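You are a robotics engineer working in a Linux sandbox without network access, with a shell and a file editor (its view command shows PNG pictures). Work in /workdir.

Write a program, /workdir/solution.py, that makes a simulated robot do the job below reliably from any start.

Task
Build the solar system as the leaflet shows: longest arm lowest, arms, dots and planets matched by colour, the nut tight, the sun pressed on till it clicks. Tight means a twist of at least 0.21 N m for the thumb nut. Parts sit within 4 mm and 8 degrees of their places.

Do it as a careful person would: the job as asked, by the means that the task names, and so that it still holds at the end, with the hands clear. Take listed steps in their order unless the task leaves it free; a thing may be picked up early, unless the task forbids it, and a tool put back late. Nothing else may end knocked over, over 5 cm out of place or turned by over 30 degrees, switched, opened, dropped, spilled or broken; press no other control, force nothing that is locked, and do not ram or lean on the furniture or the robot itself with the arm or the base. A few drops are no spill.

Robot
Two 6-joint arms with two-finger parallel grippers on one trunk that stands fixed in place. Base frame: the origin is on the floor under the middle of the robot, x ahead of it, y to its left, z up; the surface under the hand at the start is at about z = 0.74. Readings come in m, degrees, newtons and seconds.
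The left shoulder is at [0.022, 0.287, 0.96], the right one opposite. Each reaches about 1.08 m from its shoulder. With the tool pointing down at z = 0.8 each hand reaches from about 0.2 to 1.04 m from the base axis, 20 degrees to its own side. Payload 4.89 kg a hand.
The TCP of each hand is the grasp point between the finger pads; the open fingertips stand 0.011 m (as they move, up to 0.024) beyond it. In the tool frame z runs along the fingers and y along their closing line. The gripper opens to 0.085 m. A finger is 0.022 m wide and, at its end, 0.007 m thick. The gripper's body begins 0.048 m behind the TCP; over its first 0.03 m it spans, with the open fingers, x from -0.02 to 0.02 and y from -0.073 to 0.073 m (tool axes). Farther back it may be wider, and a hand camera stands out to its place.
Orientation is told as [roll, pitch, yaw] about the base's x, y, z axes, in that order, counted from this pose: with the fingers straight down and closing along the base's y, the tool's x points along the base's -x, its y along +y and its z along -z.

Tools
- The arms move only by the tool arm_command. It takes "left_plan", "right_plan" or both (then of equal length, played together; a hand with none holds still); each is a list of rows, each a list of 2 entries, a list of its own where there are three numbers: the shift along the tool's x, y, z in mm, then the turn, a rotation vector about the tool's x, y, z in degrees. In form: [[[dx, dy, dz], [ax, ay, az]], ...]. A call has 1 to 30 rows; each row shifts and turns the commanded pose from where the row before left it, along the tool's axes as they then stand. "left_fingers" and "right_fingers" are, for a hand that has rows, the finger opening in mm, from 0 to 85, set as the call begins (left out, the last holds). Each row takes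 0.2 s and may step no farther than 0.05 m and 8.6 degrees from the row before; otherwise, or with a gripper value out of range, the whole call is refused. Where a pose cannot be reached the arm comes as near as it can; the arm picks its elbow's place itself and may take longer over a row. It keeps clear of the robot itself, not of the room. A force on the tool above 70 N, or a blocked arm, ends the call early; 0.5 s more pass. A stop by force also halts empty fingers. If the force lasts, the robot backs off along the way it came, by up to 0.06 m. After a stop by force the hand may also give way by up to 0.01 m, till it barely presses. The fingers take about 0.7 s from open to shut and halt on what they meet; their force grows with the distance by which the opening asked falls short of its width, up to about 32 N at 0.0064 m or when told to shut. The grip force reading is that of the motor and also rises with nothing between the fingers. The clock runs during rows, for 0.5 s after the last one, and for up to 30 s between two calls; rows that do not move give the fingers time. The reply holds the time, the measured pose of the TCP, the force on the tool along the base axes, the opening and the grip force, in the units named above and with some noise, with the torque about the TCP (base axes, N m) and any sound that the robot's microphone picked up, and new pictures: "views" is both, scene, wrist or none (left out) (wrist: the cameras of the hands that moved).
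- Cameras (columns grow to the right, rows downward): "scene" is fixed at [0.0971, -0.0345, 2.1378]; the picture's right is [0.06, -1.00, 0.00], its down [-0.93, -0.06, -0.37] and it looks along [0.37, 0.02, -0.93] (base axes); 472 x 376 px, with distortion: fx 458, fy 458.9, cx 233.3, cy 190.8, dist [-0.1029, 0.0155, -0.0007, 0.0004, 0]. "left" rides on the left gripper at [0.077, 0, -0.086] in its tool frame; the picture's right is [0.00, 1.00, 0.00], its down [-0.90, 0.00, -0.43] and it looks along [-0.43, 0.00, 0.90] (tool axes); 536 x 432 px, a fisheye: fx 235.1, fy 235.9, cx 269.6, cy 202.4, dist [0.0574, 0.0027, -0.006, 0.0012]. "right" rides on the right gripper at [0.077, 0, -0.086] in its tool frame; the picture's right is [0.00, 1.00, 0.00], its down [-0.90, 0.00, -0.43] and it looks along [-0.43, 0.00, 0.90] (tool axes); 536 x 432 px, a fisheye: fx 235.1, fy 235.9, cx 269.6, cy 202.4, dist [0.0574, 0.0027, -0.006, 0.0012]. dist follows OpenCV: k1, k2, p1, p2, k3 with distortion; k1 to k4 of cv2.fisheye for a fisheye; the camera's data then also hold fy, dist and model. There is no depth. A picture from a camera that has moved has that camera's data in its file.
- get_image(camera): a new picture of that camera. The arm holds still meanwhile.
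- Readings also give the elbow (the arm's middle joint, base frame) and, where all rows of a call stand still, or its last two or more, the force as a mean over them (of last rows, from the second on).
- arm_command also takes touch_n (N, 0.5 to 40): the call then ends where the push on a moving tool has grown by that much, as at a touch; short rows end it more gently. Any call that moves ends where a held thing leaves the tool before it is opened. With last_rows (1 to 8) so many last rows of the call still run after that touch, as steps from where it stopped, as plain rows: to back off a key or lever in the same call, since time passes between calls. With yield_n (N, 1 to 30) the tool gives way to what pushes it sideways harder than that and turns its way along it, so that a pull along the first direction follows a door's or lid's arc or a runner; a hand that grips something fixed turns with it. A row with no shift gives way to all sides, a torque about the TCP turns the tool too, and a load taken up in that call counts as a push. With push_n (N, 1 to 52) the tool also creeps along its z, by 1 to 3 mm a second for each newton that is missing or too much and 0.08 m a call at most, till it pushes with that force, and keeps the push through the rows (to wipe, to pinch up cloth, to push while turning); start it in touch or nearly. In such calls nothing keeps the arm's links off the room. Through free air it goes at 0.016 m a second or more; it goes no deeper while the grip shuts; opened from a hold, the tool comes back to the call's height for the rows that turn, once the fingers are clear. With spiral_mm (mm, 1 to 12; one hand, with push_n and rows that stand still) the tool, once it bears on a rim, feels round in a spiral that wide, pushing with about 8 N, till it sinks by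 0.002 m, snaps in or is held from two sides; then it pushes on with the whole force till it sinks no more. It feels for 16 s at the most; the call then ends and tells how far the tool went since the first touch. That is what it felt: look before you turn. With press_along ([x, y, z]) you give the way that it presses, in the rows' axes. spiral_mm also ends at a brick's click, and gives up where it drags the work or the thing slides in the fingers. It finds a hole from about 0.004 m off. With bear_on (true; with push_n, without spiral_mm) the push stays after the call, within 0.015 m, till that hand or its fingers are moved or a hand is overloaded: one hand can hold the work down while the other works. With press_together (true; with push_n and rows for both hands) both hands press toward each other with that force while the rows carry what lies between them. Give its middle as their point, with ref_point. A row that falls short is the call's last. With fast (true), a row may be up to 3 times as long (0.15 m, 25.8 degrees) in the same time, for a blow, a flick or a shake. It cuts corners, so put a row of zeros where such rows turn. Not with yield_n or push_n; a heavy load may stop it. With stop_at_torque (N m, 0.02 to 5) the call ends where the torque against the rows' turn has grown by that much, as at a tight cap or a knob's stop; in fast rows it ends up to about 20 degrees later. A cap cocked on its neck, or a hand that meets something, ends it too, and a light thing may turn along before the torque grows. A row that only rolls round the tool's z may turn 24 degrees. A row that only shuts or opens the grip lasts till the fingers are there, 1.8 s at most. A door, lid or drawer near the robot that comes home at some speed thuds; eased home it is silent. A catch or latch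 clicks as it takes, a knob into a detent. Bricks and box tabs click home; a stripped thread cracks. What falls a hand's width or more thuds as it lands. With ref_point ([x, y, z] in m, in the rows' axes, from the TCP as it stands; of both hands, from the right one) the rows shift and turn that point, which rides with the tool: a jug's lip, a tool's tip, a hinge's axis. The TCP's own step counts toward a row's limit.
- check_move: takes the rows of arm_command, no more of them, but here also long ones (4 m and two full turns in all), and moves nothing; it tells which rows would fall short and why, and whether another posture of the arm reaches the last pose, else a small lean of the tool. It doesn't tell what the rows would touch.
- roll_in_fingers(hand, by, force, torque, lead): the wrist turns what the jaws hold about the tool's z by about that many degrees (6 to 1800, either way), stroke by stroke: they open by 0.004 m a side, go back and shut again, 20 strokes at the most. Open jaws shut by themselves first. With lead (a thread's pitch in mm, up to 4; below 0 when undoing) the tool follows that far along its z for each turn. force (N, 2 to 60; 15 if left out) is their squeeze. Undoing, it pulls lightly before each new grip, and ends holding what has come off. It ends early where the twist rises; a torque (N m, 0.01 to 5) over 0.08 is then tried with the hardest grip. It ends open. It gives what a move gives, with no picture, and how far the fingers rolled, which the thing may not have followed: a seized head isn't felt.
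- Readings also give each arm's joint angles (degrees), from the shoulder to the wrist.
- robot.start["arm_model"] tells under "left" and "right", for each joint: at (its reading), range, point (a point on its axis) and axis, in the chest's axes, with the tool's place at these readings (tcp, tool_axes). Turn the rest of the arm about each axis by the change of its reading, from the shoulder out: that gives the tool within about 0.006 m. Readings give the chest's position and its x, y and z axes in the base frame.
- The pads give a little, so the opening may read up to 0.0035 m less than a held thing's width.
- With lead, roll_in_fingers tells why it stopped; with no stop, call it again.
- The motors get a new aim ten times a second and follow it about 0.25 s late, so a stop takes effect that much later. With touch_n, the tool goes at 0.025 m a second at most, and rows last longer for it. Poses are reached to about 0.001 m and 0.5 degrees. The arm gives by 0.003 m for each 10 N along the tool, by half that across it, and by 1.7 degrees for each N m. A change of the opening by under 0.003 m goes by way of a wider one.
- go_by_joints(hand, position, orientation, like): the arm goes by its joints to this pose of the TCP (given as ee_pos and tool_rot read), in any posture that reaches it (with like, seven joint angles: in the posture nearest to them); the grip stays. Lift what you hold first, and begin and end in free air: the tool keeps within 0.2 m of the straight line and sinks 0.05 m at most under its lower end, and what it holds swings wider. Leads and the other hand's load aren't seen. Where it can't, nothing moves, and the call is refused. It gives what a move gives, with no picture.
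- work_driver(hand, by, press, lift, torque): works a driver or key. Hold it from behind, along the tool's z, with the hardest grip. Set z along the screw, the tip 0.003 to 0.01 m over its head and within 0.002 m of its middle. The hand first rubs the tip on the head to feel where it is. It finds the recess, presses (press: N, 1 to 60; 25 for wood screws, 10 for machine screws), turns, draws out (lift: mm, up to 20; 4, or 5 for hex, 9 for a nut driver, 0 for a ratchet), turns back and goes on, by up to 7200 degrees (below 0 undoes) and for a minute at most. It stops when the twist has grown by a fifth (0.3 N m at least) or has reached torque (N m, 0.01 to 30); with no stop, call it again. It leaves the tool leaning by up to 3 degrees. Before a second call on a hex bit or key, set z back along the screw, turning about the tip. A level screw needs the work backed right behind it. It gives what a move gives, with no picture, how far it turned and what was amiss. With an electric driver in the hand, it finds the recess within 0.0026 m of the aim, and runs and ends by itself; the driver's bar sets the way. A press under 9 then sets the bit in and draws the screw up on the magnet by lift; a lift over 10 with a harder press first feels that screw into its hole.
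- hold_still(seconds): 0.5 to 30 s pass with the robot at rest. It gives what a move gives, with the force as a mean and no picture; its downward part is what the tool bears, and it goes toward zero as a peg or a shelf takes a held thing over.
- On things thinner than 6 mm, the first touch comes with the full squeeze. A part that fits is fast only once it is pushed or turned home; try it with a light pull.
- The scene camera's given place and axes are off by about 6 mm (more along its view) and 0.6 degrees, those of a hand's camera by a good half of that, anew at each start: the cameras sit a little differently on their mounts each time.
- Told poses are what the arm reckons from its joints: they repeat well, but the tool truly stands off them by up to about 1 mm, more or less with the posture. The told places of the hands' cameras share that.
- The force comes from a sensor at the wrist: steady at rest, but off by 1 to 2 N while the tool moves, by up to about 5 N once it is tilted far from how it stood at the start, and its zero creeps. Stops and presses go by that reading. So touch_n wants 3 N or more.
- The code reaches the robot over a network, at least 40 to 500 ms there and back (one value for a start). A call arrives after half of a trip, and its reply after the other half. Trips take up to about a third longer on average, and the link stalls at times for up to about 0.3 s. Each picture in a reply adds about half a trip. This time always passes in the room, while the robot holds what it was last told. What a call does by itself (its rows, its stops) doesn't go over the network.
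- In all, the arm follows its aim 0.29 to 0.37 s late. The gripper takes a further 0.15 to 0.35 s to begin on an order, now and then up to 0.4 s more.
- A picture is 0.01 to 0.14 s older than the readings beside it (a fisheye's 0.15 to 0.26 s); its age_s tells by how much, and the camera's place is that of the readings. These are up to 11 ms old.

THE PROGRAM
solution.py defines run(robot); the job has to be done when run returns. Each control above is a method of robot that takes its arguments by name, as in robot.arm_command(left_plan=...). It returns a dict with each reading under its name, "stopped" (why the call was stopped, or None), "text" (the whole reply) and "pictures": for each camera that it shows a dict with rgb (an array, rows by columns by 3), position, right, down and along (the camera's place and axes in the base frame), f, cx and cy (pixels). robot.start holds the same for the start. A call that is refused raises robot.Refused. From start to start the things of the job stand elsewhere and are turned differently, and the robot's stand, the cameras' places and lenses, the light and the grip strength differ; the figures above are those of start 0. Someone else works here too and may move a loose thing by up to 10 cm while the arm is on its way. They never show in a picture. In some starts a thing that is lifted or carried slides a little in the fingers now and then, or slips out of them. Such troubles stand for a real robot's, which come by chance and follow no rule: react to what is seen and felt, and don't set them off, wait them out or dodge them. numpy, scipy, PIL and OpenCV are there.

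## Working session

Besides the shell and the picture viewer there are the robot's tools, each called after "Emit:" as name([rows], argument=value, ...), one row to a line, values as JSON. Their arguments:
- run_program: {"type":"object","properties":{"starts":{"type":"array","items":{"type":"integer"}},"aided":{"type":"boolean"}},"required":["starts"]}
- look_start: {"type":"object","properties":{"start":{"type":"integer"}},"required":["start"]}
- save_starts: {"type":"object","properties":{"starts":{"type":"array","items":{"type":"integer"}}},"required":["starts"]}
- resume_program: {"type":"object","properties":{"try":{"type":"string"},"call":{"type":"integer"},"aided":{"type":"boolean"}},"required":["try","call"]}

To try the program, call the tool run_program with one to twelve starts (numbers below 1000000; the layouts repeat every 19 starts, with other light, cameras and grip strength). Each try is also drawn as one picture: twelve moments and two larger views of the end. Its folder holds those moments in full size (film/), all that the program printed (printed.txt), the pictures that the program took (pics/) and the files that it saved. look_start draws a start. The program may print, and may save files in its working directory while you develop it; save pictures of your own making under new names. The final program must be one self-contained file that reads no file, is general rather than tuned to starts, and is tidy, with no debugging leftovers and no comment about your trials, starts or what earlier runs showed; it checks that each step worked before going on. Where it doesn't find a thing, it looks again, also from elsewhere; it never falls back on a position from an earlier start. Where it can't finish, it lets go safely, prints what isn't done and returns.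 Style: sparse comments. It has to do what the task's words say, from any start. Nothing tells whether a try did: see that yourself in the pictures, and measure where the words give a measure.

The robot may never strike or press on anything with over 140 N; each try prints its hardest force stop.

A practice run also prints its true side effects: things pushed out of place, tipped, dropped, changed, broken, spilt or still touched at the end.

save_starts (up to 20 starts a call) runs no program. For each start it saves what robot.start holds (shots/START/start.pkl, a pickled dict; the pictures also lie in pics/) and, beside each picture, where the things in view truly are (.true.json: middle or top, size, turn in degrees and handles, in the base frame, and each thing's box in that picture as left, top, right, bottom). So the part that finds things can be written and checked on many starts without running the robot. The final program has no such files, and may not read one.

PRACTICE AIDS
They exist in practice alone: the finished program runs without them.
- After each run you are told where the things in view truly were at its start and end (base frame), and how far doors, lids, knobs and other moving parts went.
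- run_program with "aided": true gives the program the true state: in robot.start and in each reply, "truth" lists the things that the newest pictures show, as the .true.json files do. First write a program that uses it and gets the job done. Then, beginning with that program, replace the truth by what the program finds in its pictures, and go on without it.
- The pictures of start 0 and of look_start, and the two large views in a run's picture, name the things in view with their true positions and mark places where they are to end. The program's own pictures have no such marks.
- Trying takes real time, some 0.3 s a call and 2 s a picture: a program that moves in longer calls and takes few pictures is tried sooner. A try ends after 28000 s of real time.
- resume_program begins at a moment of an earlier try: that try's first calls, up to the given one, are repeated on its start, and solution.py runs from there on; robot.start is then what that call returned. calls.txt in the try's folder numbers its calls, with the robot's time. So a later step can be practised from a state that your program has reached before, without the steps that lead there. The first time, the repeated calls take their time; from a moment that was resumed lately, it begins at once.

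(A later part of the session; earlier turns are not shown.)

View /workdir/tmp/a.png

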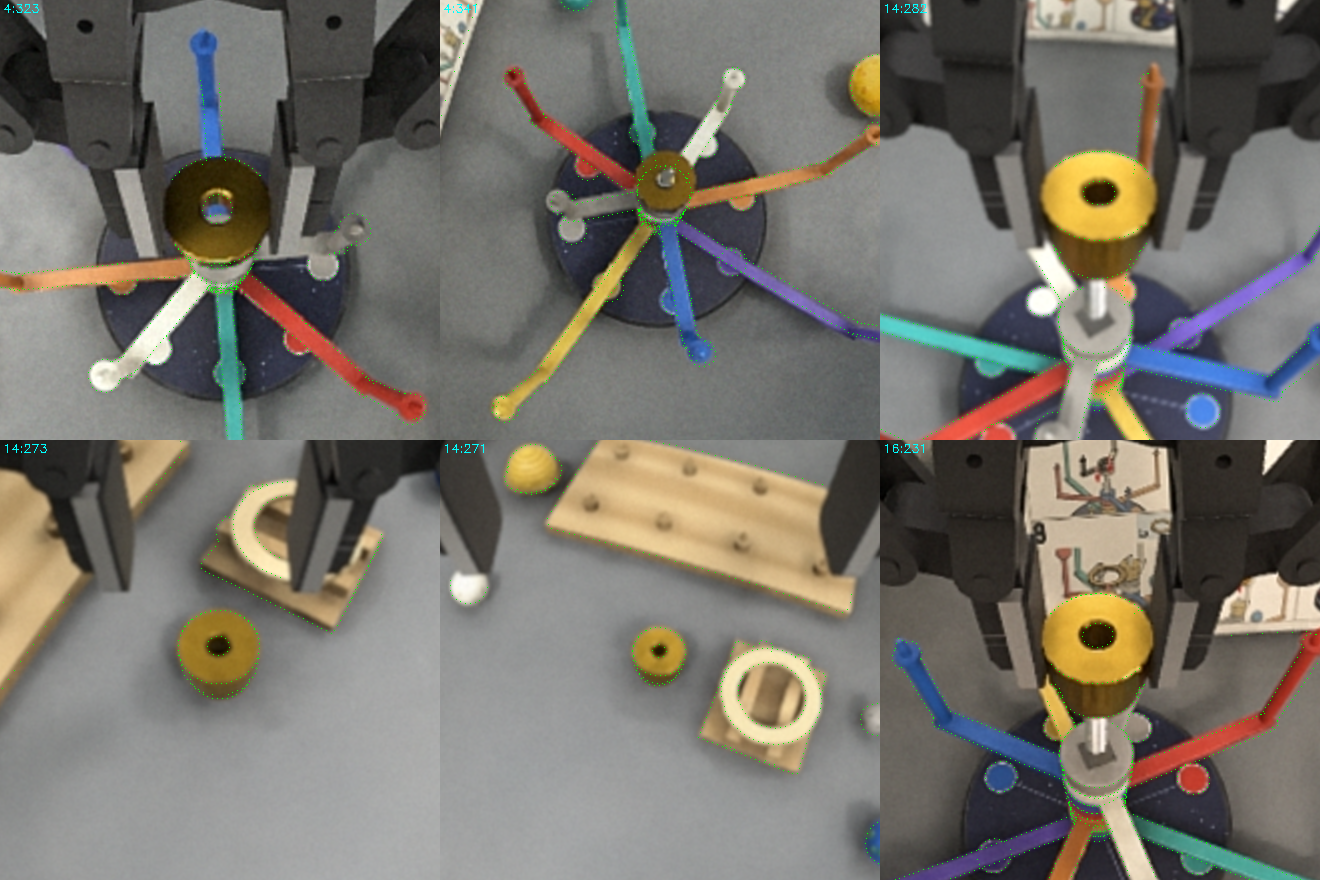

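```bash
cd /workdir && wc -l src/*.py
```

```text
  267 src/a_parts.py
  256 src/b_vision.py
  205 src/c_finding.py
  278 src/d_robot.py
  207 src/e_scene.py
  244 src/f_planning.py
  290 src/g_job.py
   57 src/z_debug.py
 1804 total
```

```bash
cd /workdir && cat src/a_parts.py src/b_vision.py
```

```text
"""Builds the solar system model: arms, thumb nut, planets, Saturn's ring and the sun.

The parts are found by fitting their outlines to the pictures of the hand cameras. Grips and paths are
chosen against a model of the grippers and of everything seen. Poses are 4 x 4 matrices, in metres.
"""
import collections
import functools
import itertools
import math

import cv2
import numpy as np
from scipy.optimize import least_squares, linear_sum_assignment
from scipy.spatial.transform import Rotation

MM = 0.001
TABLE = 0.74
X, Y, Z = np.eye(3)
NOTHING = np.zeros((0, 4))

BASE_TOP, POST_TOP, DOT_CIRCLE, HUB_HEIGHT, PIN_LENGTH = np.array([22, 157, 65, 12, 9.5]) * MM

# Colour: distance from hub to pin, heights of the pin's collar and of its tip (mm). Longest first.
ARMS = {'purple': (172, 122.5, 132), 'teal': (154, 110.5, 120), 'yellow': (136, 98.5, 108), 'orange': (118, 86.5, 96),
        'red': (100, 74.5, 84), 'blue': (84, 62, 71), 'white': (68, 50, 59), 'grey': (52, 38, 47)}
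# Name: colour, diameter, height when it stands on the flat round its hole (mm). In the leaflet's order.
BALLS = {'mars': ('red', 21.8, 19.9), 'earth': ('blue', 25.8, 24.2), 'venus': ('white', 25.0, 23.4),
         'mercury': ('grey', 18.8, 16.9), 'neptune': ('purple', 31.0, 29.9), 'uranus': ('teal', 32.0, 30.7),
         'saturn': ('yellow', 38.7, 36.1), 'jupiter': ('orange', 44.0, 41.8), 'sun': ('yellow', 54.0, 51.0)}
# Colour: hue, its tolerance (degrees), least saturation.
HUES = {'purple': (255, 16, 0.3), 'teal': (176, 18, 0.3), 'yellow': (47, 10, 0.42), 'orange': (26, 10, 0.45),
        'red': (3, 12, 0.4), 'blue': (216, 14, 0.42), 'wood': (37, 12, 0.18), 'cream': (43, 18, 0.1),
        'jupiter': (30, 16, 0.16), 'earth': (172, 58, 0.35)}
ROUND = ('ball', 'nut', 'ring')


class Trouble(Exception):
    """A step did not work and may be tried again."""


# ---------------------------------------------------------------- geometry

def unit(v):
    return v / (np.linalg.norm(v, axis=-1, keepdims=True) + 1e-12)


def heading(degrees):
    return np.array([math.cos(math.radians(degrees)), math.sin(math.radians(degrees)), 0.0])


def bearing(v):
    return math.degrees(math.atan2(v[1], v[0]))


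def angle(a, b):
    return math.degrees(math.acos(max(-1.0, min(1.0, unit(a) @ unit(b)))))


def cross(a, b):
    return np.array([a[1] * b[2] - a[2] * b[1], a[2] * b[0] - a[0] * b[2], a[0] * b[1] - a[1] * b[0]])


def turn(axis, degrees):
    return cv2.Rodrigues(unit(axis) * math.radians(degrees))[0]


def swing(a, b):
    """The shortest rotation that takes direction a to b."""
    axis = cross(a, b)
    return turn(axis if axis @ axis > 1e-12 else cross(a, X + 2 * Y), angle(a, b))


def rotvec(rotation):
    return Rotation.from_matrix(rotation).as_rotvec(degrees=True)


def frame(position, rotation=np.eye(3)):
    pose = np.eye(4)
    pose[:3, :3], pose[:3, 3] = rotation, position
    return pose


def spun(degrees):
    return frame((0, 0, 0), turn(Z, degrees))


def inverse(pose):
    return frame(-pose[:3, :3].T @ pose[:3, 3], pose[:3, :3].T)


def carry(pose, points):
    return points @ pose[:3, :3].T + pose[:3, 3]


def shifted(pose, shift):
    return frame(pose[:3, 3] + shift, pose[:3, :3])


def aligned(pose, axis):
    return frame(pose[:3, 3], swing(pose[:3, 2], axis) @ pose[:3, :3])


def nudged(pose, change):
    """The pose shifted by change[:3] (mm) and turned about its origin by change[3:] (degrees)."""
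    return frame(pose[:3, 3] + change[:3] * MM, turn(change[3:], np.linalg.norm(change[3:])) @ pose[:3, :3])


def apart(a, b):
    """Distance and angle between two poses."""
    cosine = (np.sum(a[:3, :3] * b[:3, :3]) - 1) / 2
    return np.linalg.norm(a[:3, 3] - b[:3, 3]), math.degrees(math.acos(max(-1.0, min(1.0, cosine))))


def pointing(yaw, pitch=0.0):
    """Tool axes with the fingers down; a positive pitch leans the hand towards yaw and lifts its camera."""
    return turn(Z, yaw) @ turn(Y, pitch + 180)


def ramp(value, low, high):
    return np.clip((value - low) / (high - low), 0, 1)


# ---------------------------------------------------------------- shapes (given in mm)

def circle(radius, z, x=0.0, y=0.0, count=48):
    a = np.arange(count) * 2 * np.pi / count
    return np.c_[x + radius * np.cos(a), y + radius * np.sin(a), np.full(count, z)]


def drum(radius, bottom, top, x=0.0):
    return np.vstack([circle(radius, bottom, x), circle(radius, top, x)])


def grid(xs, ys, zs):
    return np.array(list(itertools.product(xs, ys, zs)), float)


def span(low, high, step):
    return np.linspace(low, high, math.ceil(abs(high - low) / step) + 1)


def beads(points, radius):
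    return np.c_[points, np.full(len(points), radius)]


def carry_beads(pose, balls):
    return np.c_[carry(pose, balls[:, :3]), balls[:, 3]]


class Thing:
    """A thing on the table.

    Its bodies (convex point sets, and a sphere if it has a radius) make its outline, rims are edges on its
    upper faces, with the material on their left, and its bulk is a set of spheres that fills it. It stands
    on its foot, so far below its origin, and is gripped at its waist (height and width).
    """

    def __init__(self, name, kind, colour, bodies, rims, bulk, radius=0.0, foot=0.0, waist=(0, 0)):
        self.name, self.kind, self.colour = name, kind, colour
        self.bodies = [b * MM for b in bodies]
        self.rims = [r * MM for r in rims]
        self.bulk = np.vstack(bulk) * MM
        self.radius, self.foot = radius * MM, foot * MM
        self.waist, self.girth = waist[0] * MM * Z, waist[1] * MM
        self.pose = None
        self.seat = None
        self.axis_known = kind != 'ball'
        self.mounted = False

    @property
    def position(self):
        return self.pose[:3, 3]

    @property
    def axis(self):
        return self.pose[:3, 2]

    def beads(self, pose=None):
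        return carry_beads(self.pose if pose is None else pose, self.bulk)

    def lowest(self, pose):
        """Height of its lowest point in this pose."""
        heights = [carry(pose, body)[:, 2].min() for body in self.bodies]
        if not heights and not self.radius:
            return (self.beads(pose) @ (0, 0, 1, -1)).min()
        if self.radius:
            flat = math.degrees(math.acos(self.foot / self.radius))
            lean = max(0.0, flat - angle(pose[:3, 2], Z))
            heights.append(pose[2, 3] - self.radius * math.cos(math.radians(lean)))
        return min(heights)


def make_arm(colour):
    reach, seat, tip = ARMS[colour]
    bodies = [drum(15, 0, 12), grid((13, reach + 5), (-4.5, 4.5), (0, 6)), drum(4.5, 5, seat - 1, reach),
              drum(6.2, seat - 2, seat, reach), np.vstack([drum(2.6, seat, tip - 4, reach), circle(1, tip, reach)])]
    bulk = [beads(circle(9, 6, count=12), 6), beads(grid(span(17, reach, 4), [0], [3]), 4.5),
            beads(grid([reach], [0], span(7, seat, 4)), 4.5), [[reach, 0, seat - 1, 6.2], [reach, 0, tip - 3, 3]]]
    arm = Thing(colour + ' arm', 'arm', colour, bodies, [circle(15, 12)], bulk, waist=(6, 30))
    arm.seat = np.array([reach, 0, seat]) * MM
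    return arm


def make_ball(name):
    colour, diameter, height = BALLS[name]
    radius = diameter / 2
    bodies, bulk, waist = [], [[[0, 0, 0, radius]]], (0, diameter)
    if name == 'saturn':
        bodies, waist = [drum(22.5, -4, -2)], (-3, 45)
        bulk.append(beads(circle(20.5, -3, count=24), 2))
    return Thing(name, 'ball', name if name in HUES else colour, bodies, [], bulk, radius, height - radius, waist)


def make_things():
    disc = [circle(r, 11, count=int(r * 0.7)) for r in span(10, 73, 9)]
    post = [beads(grid([0], [0], span(26, 118, 5)), 8.5), beads(grid([0], [0], span(124, 154, 3)), 4.5)]
    dots = [circle(10.3, 22, *heading(45 * k)[:2] * DOT_CIRCLE / MM) for k in range(8)]
    pegs = grid((-87, -29, 29, 87), (-29, 29), [0])
    sheet = turn(Y, 30).T
    things = [
        Thing('base', 'base', 'any', [], dots, [beads(np.vstack(disc), 11)] + post),
        Thing('leaflet', 'leaflet', 'white', [grid((0, 2), (-210, 210), (2, 299)) @ sheet], [],
              [beads(grid([8], span(-204, 204, 14), span(6, 294, 14)) @ sheet, 10)]),
        Thing('board', 'board', 'wood', [grid((-110, 110), (-54, 54), (0, 10))], [],
              [beads(grid(span(-106, 106, 7), span(-50, 50, 7), [5]), 5.5), beads(pegs + 13 * Z, 5.5),
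               beads(pegs + 22 * Z, 3)]),
        *map(make_arm, ARMS),
        Thing('ring', 'ring', 'cream', [], [circle(29, 2), circle(19.8, 2)[::-1]],
              [beads(circle(27, 0), 2), beads(circle(22, 0, count=36), 2)], foot=2, waist=(0, 58)),
        Thing('stand', 'stand', 'wood', [grid((-30, 30), (-33, 33), (0, 4)), grid((-16, -8), (-33, 33), (4, 15)),
                                         grid((8, 16), (-33, 33), (4, 15))], [],
              [beads(grid(span(-27, 27, 6), span(-30, 30, 6), [1]), 4),
               beads(grid((-12, 12), span(-30, 30, 4), [11]), 4)]),
        *map(make_ball, reversed(BALLS)),
        Thing('nut', 'nut', 'yellow', [drum(15, -1, 11), drum(13, -11, -1)], [circle(15, 11), circle(4, 11)[::-1]],
              [beads(circle(9, 5, count=12), 6), beads(circle(8, -6, count=10), 5)], foot=11, waist=(5, 30))]
    return {thing.name: thing for thing in things}


def fingertip(width):
    """How far the fingertips stand beyond the TCP at this opening."""
    return math.sqrt(0.0575 ** 2 - (width / 2 - 0.0057) ** 2) - 0.033


@functools.lru_cache(maxsize=None)
def gripper_boxes(width_mm):
    """Gripper and camera as boxes in the tool frame: their low corners and their high corners."""
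    half, tip = width_mm / 2, fingertip(width_mm * MM) / MM
    finger = [(-11, half, tip - 38, 11, half + 7, tip), (-11, half + 7, tip - 42, 11, half + 13, tip - 5),
              (-14, half - 1, tip - 60, 14, half + 22, tip - 38), (-14, half + 20, tip - 62, 14, 50 + half / 2, tip - 42),
              (-19, half / 2, -84, 19, 73, tip - 60)]
    boxes = finger + [(x0, -y1, z0, x1, -y0, z1) for x0, y0, z0, x1, y1, z1 in finger]
    boxes += [(-20, -42, -104, 20, 42, -48), (-38, -38, -170, 38, 38, -102), (-57, -21, -121, -31, 21, -83),
              (36, -8, -126, 68, 8, -103), (62, -15, -116, 97, 15, -85)]
    boxes = np.array(boxes) * MM
    return boxes[:, :3], boxes[:, 3:]


def gap(a, b, rise=0.0, limit=0.02):
    """Least distance (up to a limit) between two sets of spheres while the first one rises."""
    low, high = (a[:, :3] - a[:, 3:]).min(0) - limit, (a[:, :3] + a[:, 3:]).max(0) + limit + rise * Z
    b = b[((b[:, :3] + b[:, 3:] > low) & (b[:, :3] - b[:, 3:] < high)).all(1)]
    if not len(b):
        return limit
    dx, dy, dz = (b[:, k] - a[:, k, None] for k in range(3))
    dz -= np.clip(dz, 0, rise)
    return min(limit, (np.sqrt(dx * dx + dy * dy + dz * dz) - a[:, 3:] - b[:, 3]).min())
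# ---------------------------------------------------------------- pictures

CAMERA = frame((0.077, 0, -0.086), turn(Y, -25.5) @ turn(Z, 90))


class Camera:
    """What is learnt about a hand's camera: its place on the tool and its colour cast."""

    def __init__(self):
        self.mount = CAMERA
        self.casts = []


class View:
    """A picture of a hand camera, with the table's colour scaled to (1, 1, 1)."""

    def __init__(self, camera, picture, position, width):
        self.camera, self.width = camera, width
        self.focus, self.centre = np.array([picture['f'], picture['fy']]), np.array([picture['cx'], picture['cy']])
        self.distortion = np.r_[np.asarray(picture['dist'])[::-1], 1]
        axes = Rotation.from_matrix(np.c_[picture['right'], picture['down'], picture['along']]).as_matrix()
        self.tool = frame(position, axes @ CAMERA[:3, :3].T)
        self.rgb = np.ascontiguousarray(picture['rgb'], np.uint8)
        self.clear = self._clear_pixels()
        self.held, self.load = None, NOTHING
        self.gain = (1 / self._table_colour()).astype(np.float32)

    @property
    def eye(self):
        return carry(self.tool, self.camera.mount[:3, 3])

    def project(self, points):
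        pose = self.tool @ self.camera.mount
        local = (points - pose[:3, 3]) @ pose[:3, :3]
        off_axis = np.hypot(local[..., 0], local[..., 1]) + 1e-12
        theta = np.minimum(np.arctan2(off_axis, local[..., 2]), 1.6)
        scale = theta * np.polyval(self.distortion, theta ** 2) / off_axis
        return local[..., :2] * scale[..., None] * self.focus + self.centre

    def lookup(self, image, pixels):
        columns = np.clip(pixels[..., 0] + 0.5, 0, image.shape[1] - 1).astype(np.int32)
        rows = np.clip(pixels[..., 1] + 0.5, 0, image.shape[0] - 1).astype(np.int32)
        return np.take(image.reshape(-1, *image.shape[2:]), rows * image.shape[1] + columns, axis=0)

    def shows(self, points):
        return self.lookup(self.clear, self.project(points)) > 0

    def _clear_pixels(self):
        """Pixels inside the lens's circle that the gripper does not cover."""
        clear = np.zeros(self.rgb.shape[:2], np.uint8)
        cv2.circle(clear, tuple(self.centre.astype(int)), int(self.focus[0] * 1.1), 1, -1)
        for low, high in list(zip(*gripper_boxes(round(self.width / MM))))[:11]:
            corners = self.project(carry(self.tool, grid(*np.linspace(low, high, 3).T)))
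            cv2.fillConvexPoly(clear, cv2.convexHull(np.round(corners).astype(np.int32)), 0)
        return cv2.erode(clear, np.ones((5, 5), np.uint8), borderValue=0)

    def _table_colour(self):
        spots = grid(span(0.5, 0.86, 0.012), span(-0.54, 0.54, 0.012), [TABLE])
        steep = self.eye[2] - TABLE > 0.6 * np.linalg.norm(spots[:, :2] - self.eye[:2], axis=1)
        colours = self.lookup(self.rgb, self.project(spots[self.shows(spots) & steep])) + 1.0
        casts = self.camera.casts
        if len(casts) < 4 and len(colours) > 500:
            casts.append(np.median(colours / colours.mean(1, keepdims=True), axis=0))
        cast = np.mean(casts, axis=0) if casts else np.ones(3)
        colours /= cast
        plain = colours[np.ptp(colours, axis=1) < 0.12 * colours.max(1)]
        return cast * (np.clip(np.median(plain), 60, 200) if len(plain) > 40 else 120)


@functools.lru_cache(maxsize=48)
def colours_of(view):
    """Red, green and blue as shares of the table's, and whether the pixel is overexposed."""
    glare = ramp(view.rgb[..., :2].min(2).astype(np.float32), 228, 248)
    return cv2.GaussianBlur(np.dstack([view.rgb * view.gain, glare]), (0, 0), 0.6)


def likeness(colours, name, strict=False):
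    """How well colours match a named colour, from 0 to 1. If strict, they also have to differ from the table's."""
    rgb, glare = np.ascontiguousarray(colours[..., :3], np.float32), colours[..., 3]
    if name == 'any':
        return np.ones_like(glare)
    hue, saturation, value = np.moveaxis(cv2.cvtColor(rgb.reshape(1, -1, 3), cv2.COLOR_RGB2HSV).reshape(rgb.shape), -1, 0)
    if name in HUES:
        middle, tolerance, least = HUES['blue' if strict and name == 'earth' else name]
        off = np.abs((hue - middle + 180) % 360 - 180)
        match = ramp(off, tolerance + 6, tolerance - 2) * ramp(saturation, least * 0.6, least) * ramp(value, 0.1, 0.2)
    else:
        match = ramp(saturation, 0.36, 0.26) * (ramp(value, 0.3, 0.7) if name == 'white' else ramp(value, 0.1, 0.35))
        # The table's grey is bluer than that of the parts.
        warm = ramp((rgb[..., 0] - rgb[..., 2]) / (value + 0.01), -0.03, 0.13)
        if not strict:
            match *= 0.7 + 0.3 * warm
        elif name == 'white':
            match *= ramp(value, 1.0, 1.5)
        else:
            match *= (0.7 * warm + 0.3 * ramp(value, 0.8, 1.3)) * ramp(value, 1.9, 1.5)
    return np.maximum(match, 0.8 * glare) if name in ('white', 'cream', 'wood', 'jupiter', 'yellow') else match


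# ---------------------------------------------------------------- fitting outlines

def contours(thing, pose, eye):
    """The closed outline of each body as seen from the eye."""
    found = []
    for body in thing.bodies:
        points = carry(pose, body)
        local = (points - eye) @ swing(Z, unit(points - eye).mean(0))
        flat = (local[:, :2] / np.maximum(local[:, 2:], 0.01)).astype(np.float32)
        found.append(points[cv2.convexHull(flat, clockwise=True, returnPoints=False)[:, 0]])
    if thing.radius:
        towards = eye - pose[:3, 3]
        depth = thing.radius * min(0.9, thing.radius / np.linalg.norm(towards))
        rim = circle(math.sqrt(thing.radius ** 2 - depth ** 2), depth, count=64)
        found.append(carry(frame(pose[:3, 3], swing(Z, towards)), rim))
    return found


def hidden(points, eye, blockers):
    """Which points lie behind one of the spheres."""
    rays, offsets = points - eye, blockers[:, :3] - eye
    lengths, ranges = np.linalg.norm(rays, axis=1), np.linalg.norm(offsets, axis=1)
    rays = rays / lengths[:, None]
    middle = unit(rays.mean(0))
    cone = np.arccos(np.clip((rays @ middle).min(), -1, 1)) + blockers[:, 3] / ranges * 1.2
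    near = (offsets @ middle > ranges * np.cos(np.minimum(cone, 3))) & (ranges < lengths.max())
    along = rays @ offsets[near].T
    return ((ranges[near] ** 2 - along ** 2 < blockers[near, 3] ** 2) & (along < lengths[:, None] - 4 * MM)).any(1)


def edge_points(thing, pose, view, blockers):
    """Points on the visible edges of a thing, and their outward normals in the picture."""
    eye = view.eye
    outlines = contours(thing, pose, eye)
    rims = [carry(pose, rim) for rim in thing.rims]
    rims = [rim for rim in rims if unit(eye - rim[0]) @ pose[:3, 2] > 0.2]
    cover = np.zeros_like(view.clear)
    points, normals, outer = [], [], []
    for index, loop in enumerate(outlines + rims):
        loop = np.vstack([loop, loop[:1]])
        length = np.r_[0, np.cumsum(np.linalg.norm(np.diff(view.project(loop), axis=0), axis=1))]
        count = int(np.clip(length[-1] / 2.5, 8, 120))
        at = (np.arange(count) + 0.5) * length[-1] / count + np.array([[0], [-0.6], [0.6]])
        spots = np.stack([np.interp(at % length[-1], length, column) for column in loop.T], -1)
        pixels = view.project(spots)
        points.append(spots[0])
        normals.append(unit(pixels[2] - pixels[1]) @ [[0, 1], [-1, 0]])
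        outer.append(np.full(count, index < len(outlines)))
        if index < len(outlines):
            cv2.fillPoly(cover, [np.round(pixels[0] * 8).astype(np.int32)], 1, shift=3)
    if not points:
        return np.zeros((0, 3)), np.zeros((0, 2))
    points, normals, outer = np.vstack(points), np.vstack(normals), np.concatenate(outer)
    pixels = view.project(points)
    keep = (view.lookup(view.clear, pixels) > 0) & ~(outer & (view.lookup(cover, pixels + 2 * normals) > 0))
    if thing.radius and thing.axis_known:
        keep &= (points - pose[:3, 3]) @ pose[:3, 2] > -thing.foot
    if thing is not view.held:
        blockers = np.vstack([blockers, view.load])
    if keep.any() and len(blockers):
        keep[keep] = ~hidden(points[keep], eye, blockers)
    return points[keep], normals[keep]


def pixel_motion(view, points, pose, freedom):
    """Where the points lie in the picture, and how they move for each row of freedom."""
    arms = points - pose[:3, 3]
    moves = freedom[:, None, :3] * MM + np.cross(np.radians(freedom[:, None, 3:]), arms)
    pixels = view.project(points)
    return pixels, (view.project(points + 0.01 * moves) - pixels) * 100


def contrast(a, b):
    channels = np.float32([1, 1, 1, 0])
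    return np.abs(a - b) @ channels / ((a + b) @ channels + 0.6)


def find_edges(view, pixels, normals, colour, reach):
    """For each point, how far along its normal the best edge lies (pixels) and how good it is."""
    steps = np.arange(-reach - 2.5, reach + 2.6, 0.5)
    along = normals[:, ::-1] * [1, -1]
    lines = pixels[:, None] + normals[:, None] * steps[:, None]
    profile = sum(cv2.remap(colours_of(view), (lines + side * along[:, None]).astype(np.float32), None,
                            cv2.INTER_LINEAR) for side in (-1, 0, 1)) / 3
    change = profile[:, 6:-2, :3] - profile[:, 2:-6, :3]
    # Shadows change only the brightness, so that counts less than the hue.
    slope = np.linalg.norm(change - 0.85 * change.mean(2, keepdims=True), axis=2)
    before, here, after = slope[:, :-2], slope[:, 1:-1], slope[:, 2:]
    strength = contrast(profile[:, 7:-3], profile[:, 3:-7]) ** 2
    quality = strength / (strength + 6e-4) * likeness(profile[:, :-10], colour) * ((here >= before) & (here > after))
    rows, best = np.arange(len(pixels)), (quality * np.exp(-0.5 * (steps[5:-5] / reach) ** 2)).argmax(1)
    before, here, after = before[rows, best], here[rows, best], after[rows, best]
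    fraction = np.clip(0.5 * (after - before) / (2 * here - before - after + 1e-9), -0.5, 0.5)
    return steps[5:-5][best] + 0.5 * fraction, quality[rows, best]


def search(thing, pose, views, freedom, blockers):
    """The pose, within about twice the freedom, whose outline best follows colour changes."""
    seen = []
    for view in views:
        points, normals = edge_points(thing, pose, view, blockers)
        if len(points) >= 6:
            every = slice(None, None, max(1, len(points) * len(views) // 160))
            image = colours_of(view)
            seen.append((view, image, normals[every], *pixel_motion(view, points[every], pose, freedom)))
    random = np.random.default_rng(0)
    best = np.zeros((1, len(freedom)))
    for spread, count in ((1.0, 900), (0.35, 400), (0.12, 200)):
        tries = np.vstack([best, best[random.integers(len(best), size=count)]
                           + spread * random.standard_normal((count, len(freedom)))])
        score = np.zeros(len(tries))
        for view, image, normals, pixels, motion in seen:
            moved = pixels + np.tensordot(tries, motion, 1)
            inside, outside = view.lookup(image, moved - 2 * normals), view.lookup(image, moved + 2 * normals)
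            strength = contrast(inside, outside)
            score += (strength / (strength + 0.08) * likeness(inside, thing.colour)).sum(1)
        best = tries[np.argsort(-score * np.exp(-0.01 * (tries ** 2).sum(1)))[:8]]
    return nudged(pose, best[0] @ freedom)


def fit(thing, pose, views, freedom, blockers=NOTHING, rough=False):
    """Fits a thing's edges to the pictures. Returns the pose and the share of the edges that are found there.

    Each row of freedom is a likely change of the pose, as for nudged.
    """
    if rough:
        pose = search(thing, pose, views, freedom, blockers)
    total, share = np.zeros(len(freedom) + 1), 0.0
    for reach in (4, 2.5, 1.5):
        slopes, offsets, qualities = [], [], []
        for view in views:
            points, normals = edge_points(thing, pose, view, blockers)
            if len(points) >= 6:
                pixels, motion = pixel_motion(view, points, pose, freedom)
                offset, quality = find_edges(view, pixels, normals, thing.colour, reach)
                # The last column lets blur make the whole outline look a little fatter or thinner.
                slopes.append(np.c_[(motion * normals).sum(2).T, np.full(len(points), 0.15)])
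                offsets.append(offset)
                qualities.append(quality)
        if not slopes:
            return pose, 0.0
        slopes, offsets, qualities = np.vstack(slopes), np.concatenate(offsets), np.concatenate(qualities)
        total[-1], misses = 0, offsets
        for scale in np.geomspace(reach, 0.2 * reach, 6):
            weighted = slopes.T * qualities ** 2 / (1 + (misses / scale) ** 2) ** 2 * 4
            step = np.linalg.solve(weighted @ slopes + np.eye(len(total)), weighted @ offsets - total)
            misses = offsets - slopes @ step
        total += step
        pose = nudged(pose, step[:-1] @ freedom)
        share = np.mean(ramp(qualities, 0.15, 0.4) * ramp(np.abs(misses), 1.3, 0.7))
    return pose, share


def loose(shift, rise, lean=0.0, spin=0.0):
    """Freedom to move sideways and up (mm), and to lean and to spin (degrees)."""
    rows = np.diag([shift, shift, rise, lean, lean, spin]).astype(float)
    return rows[rows.any(1)]
```

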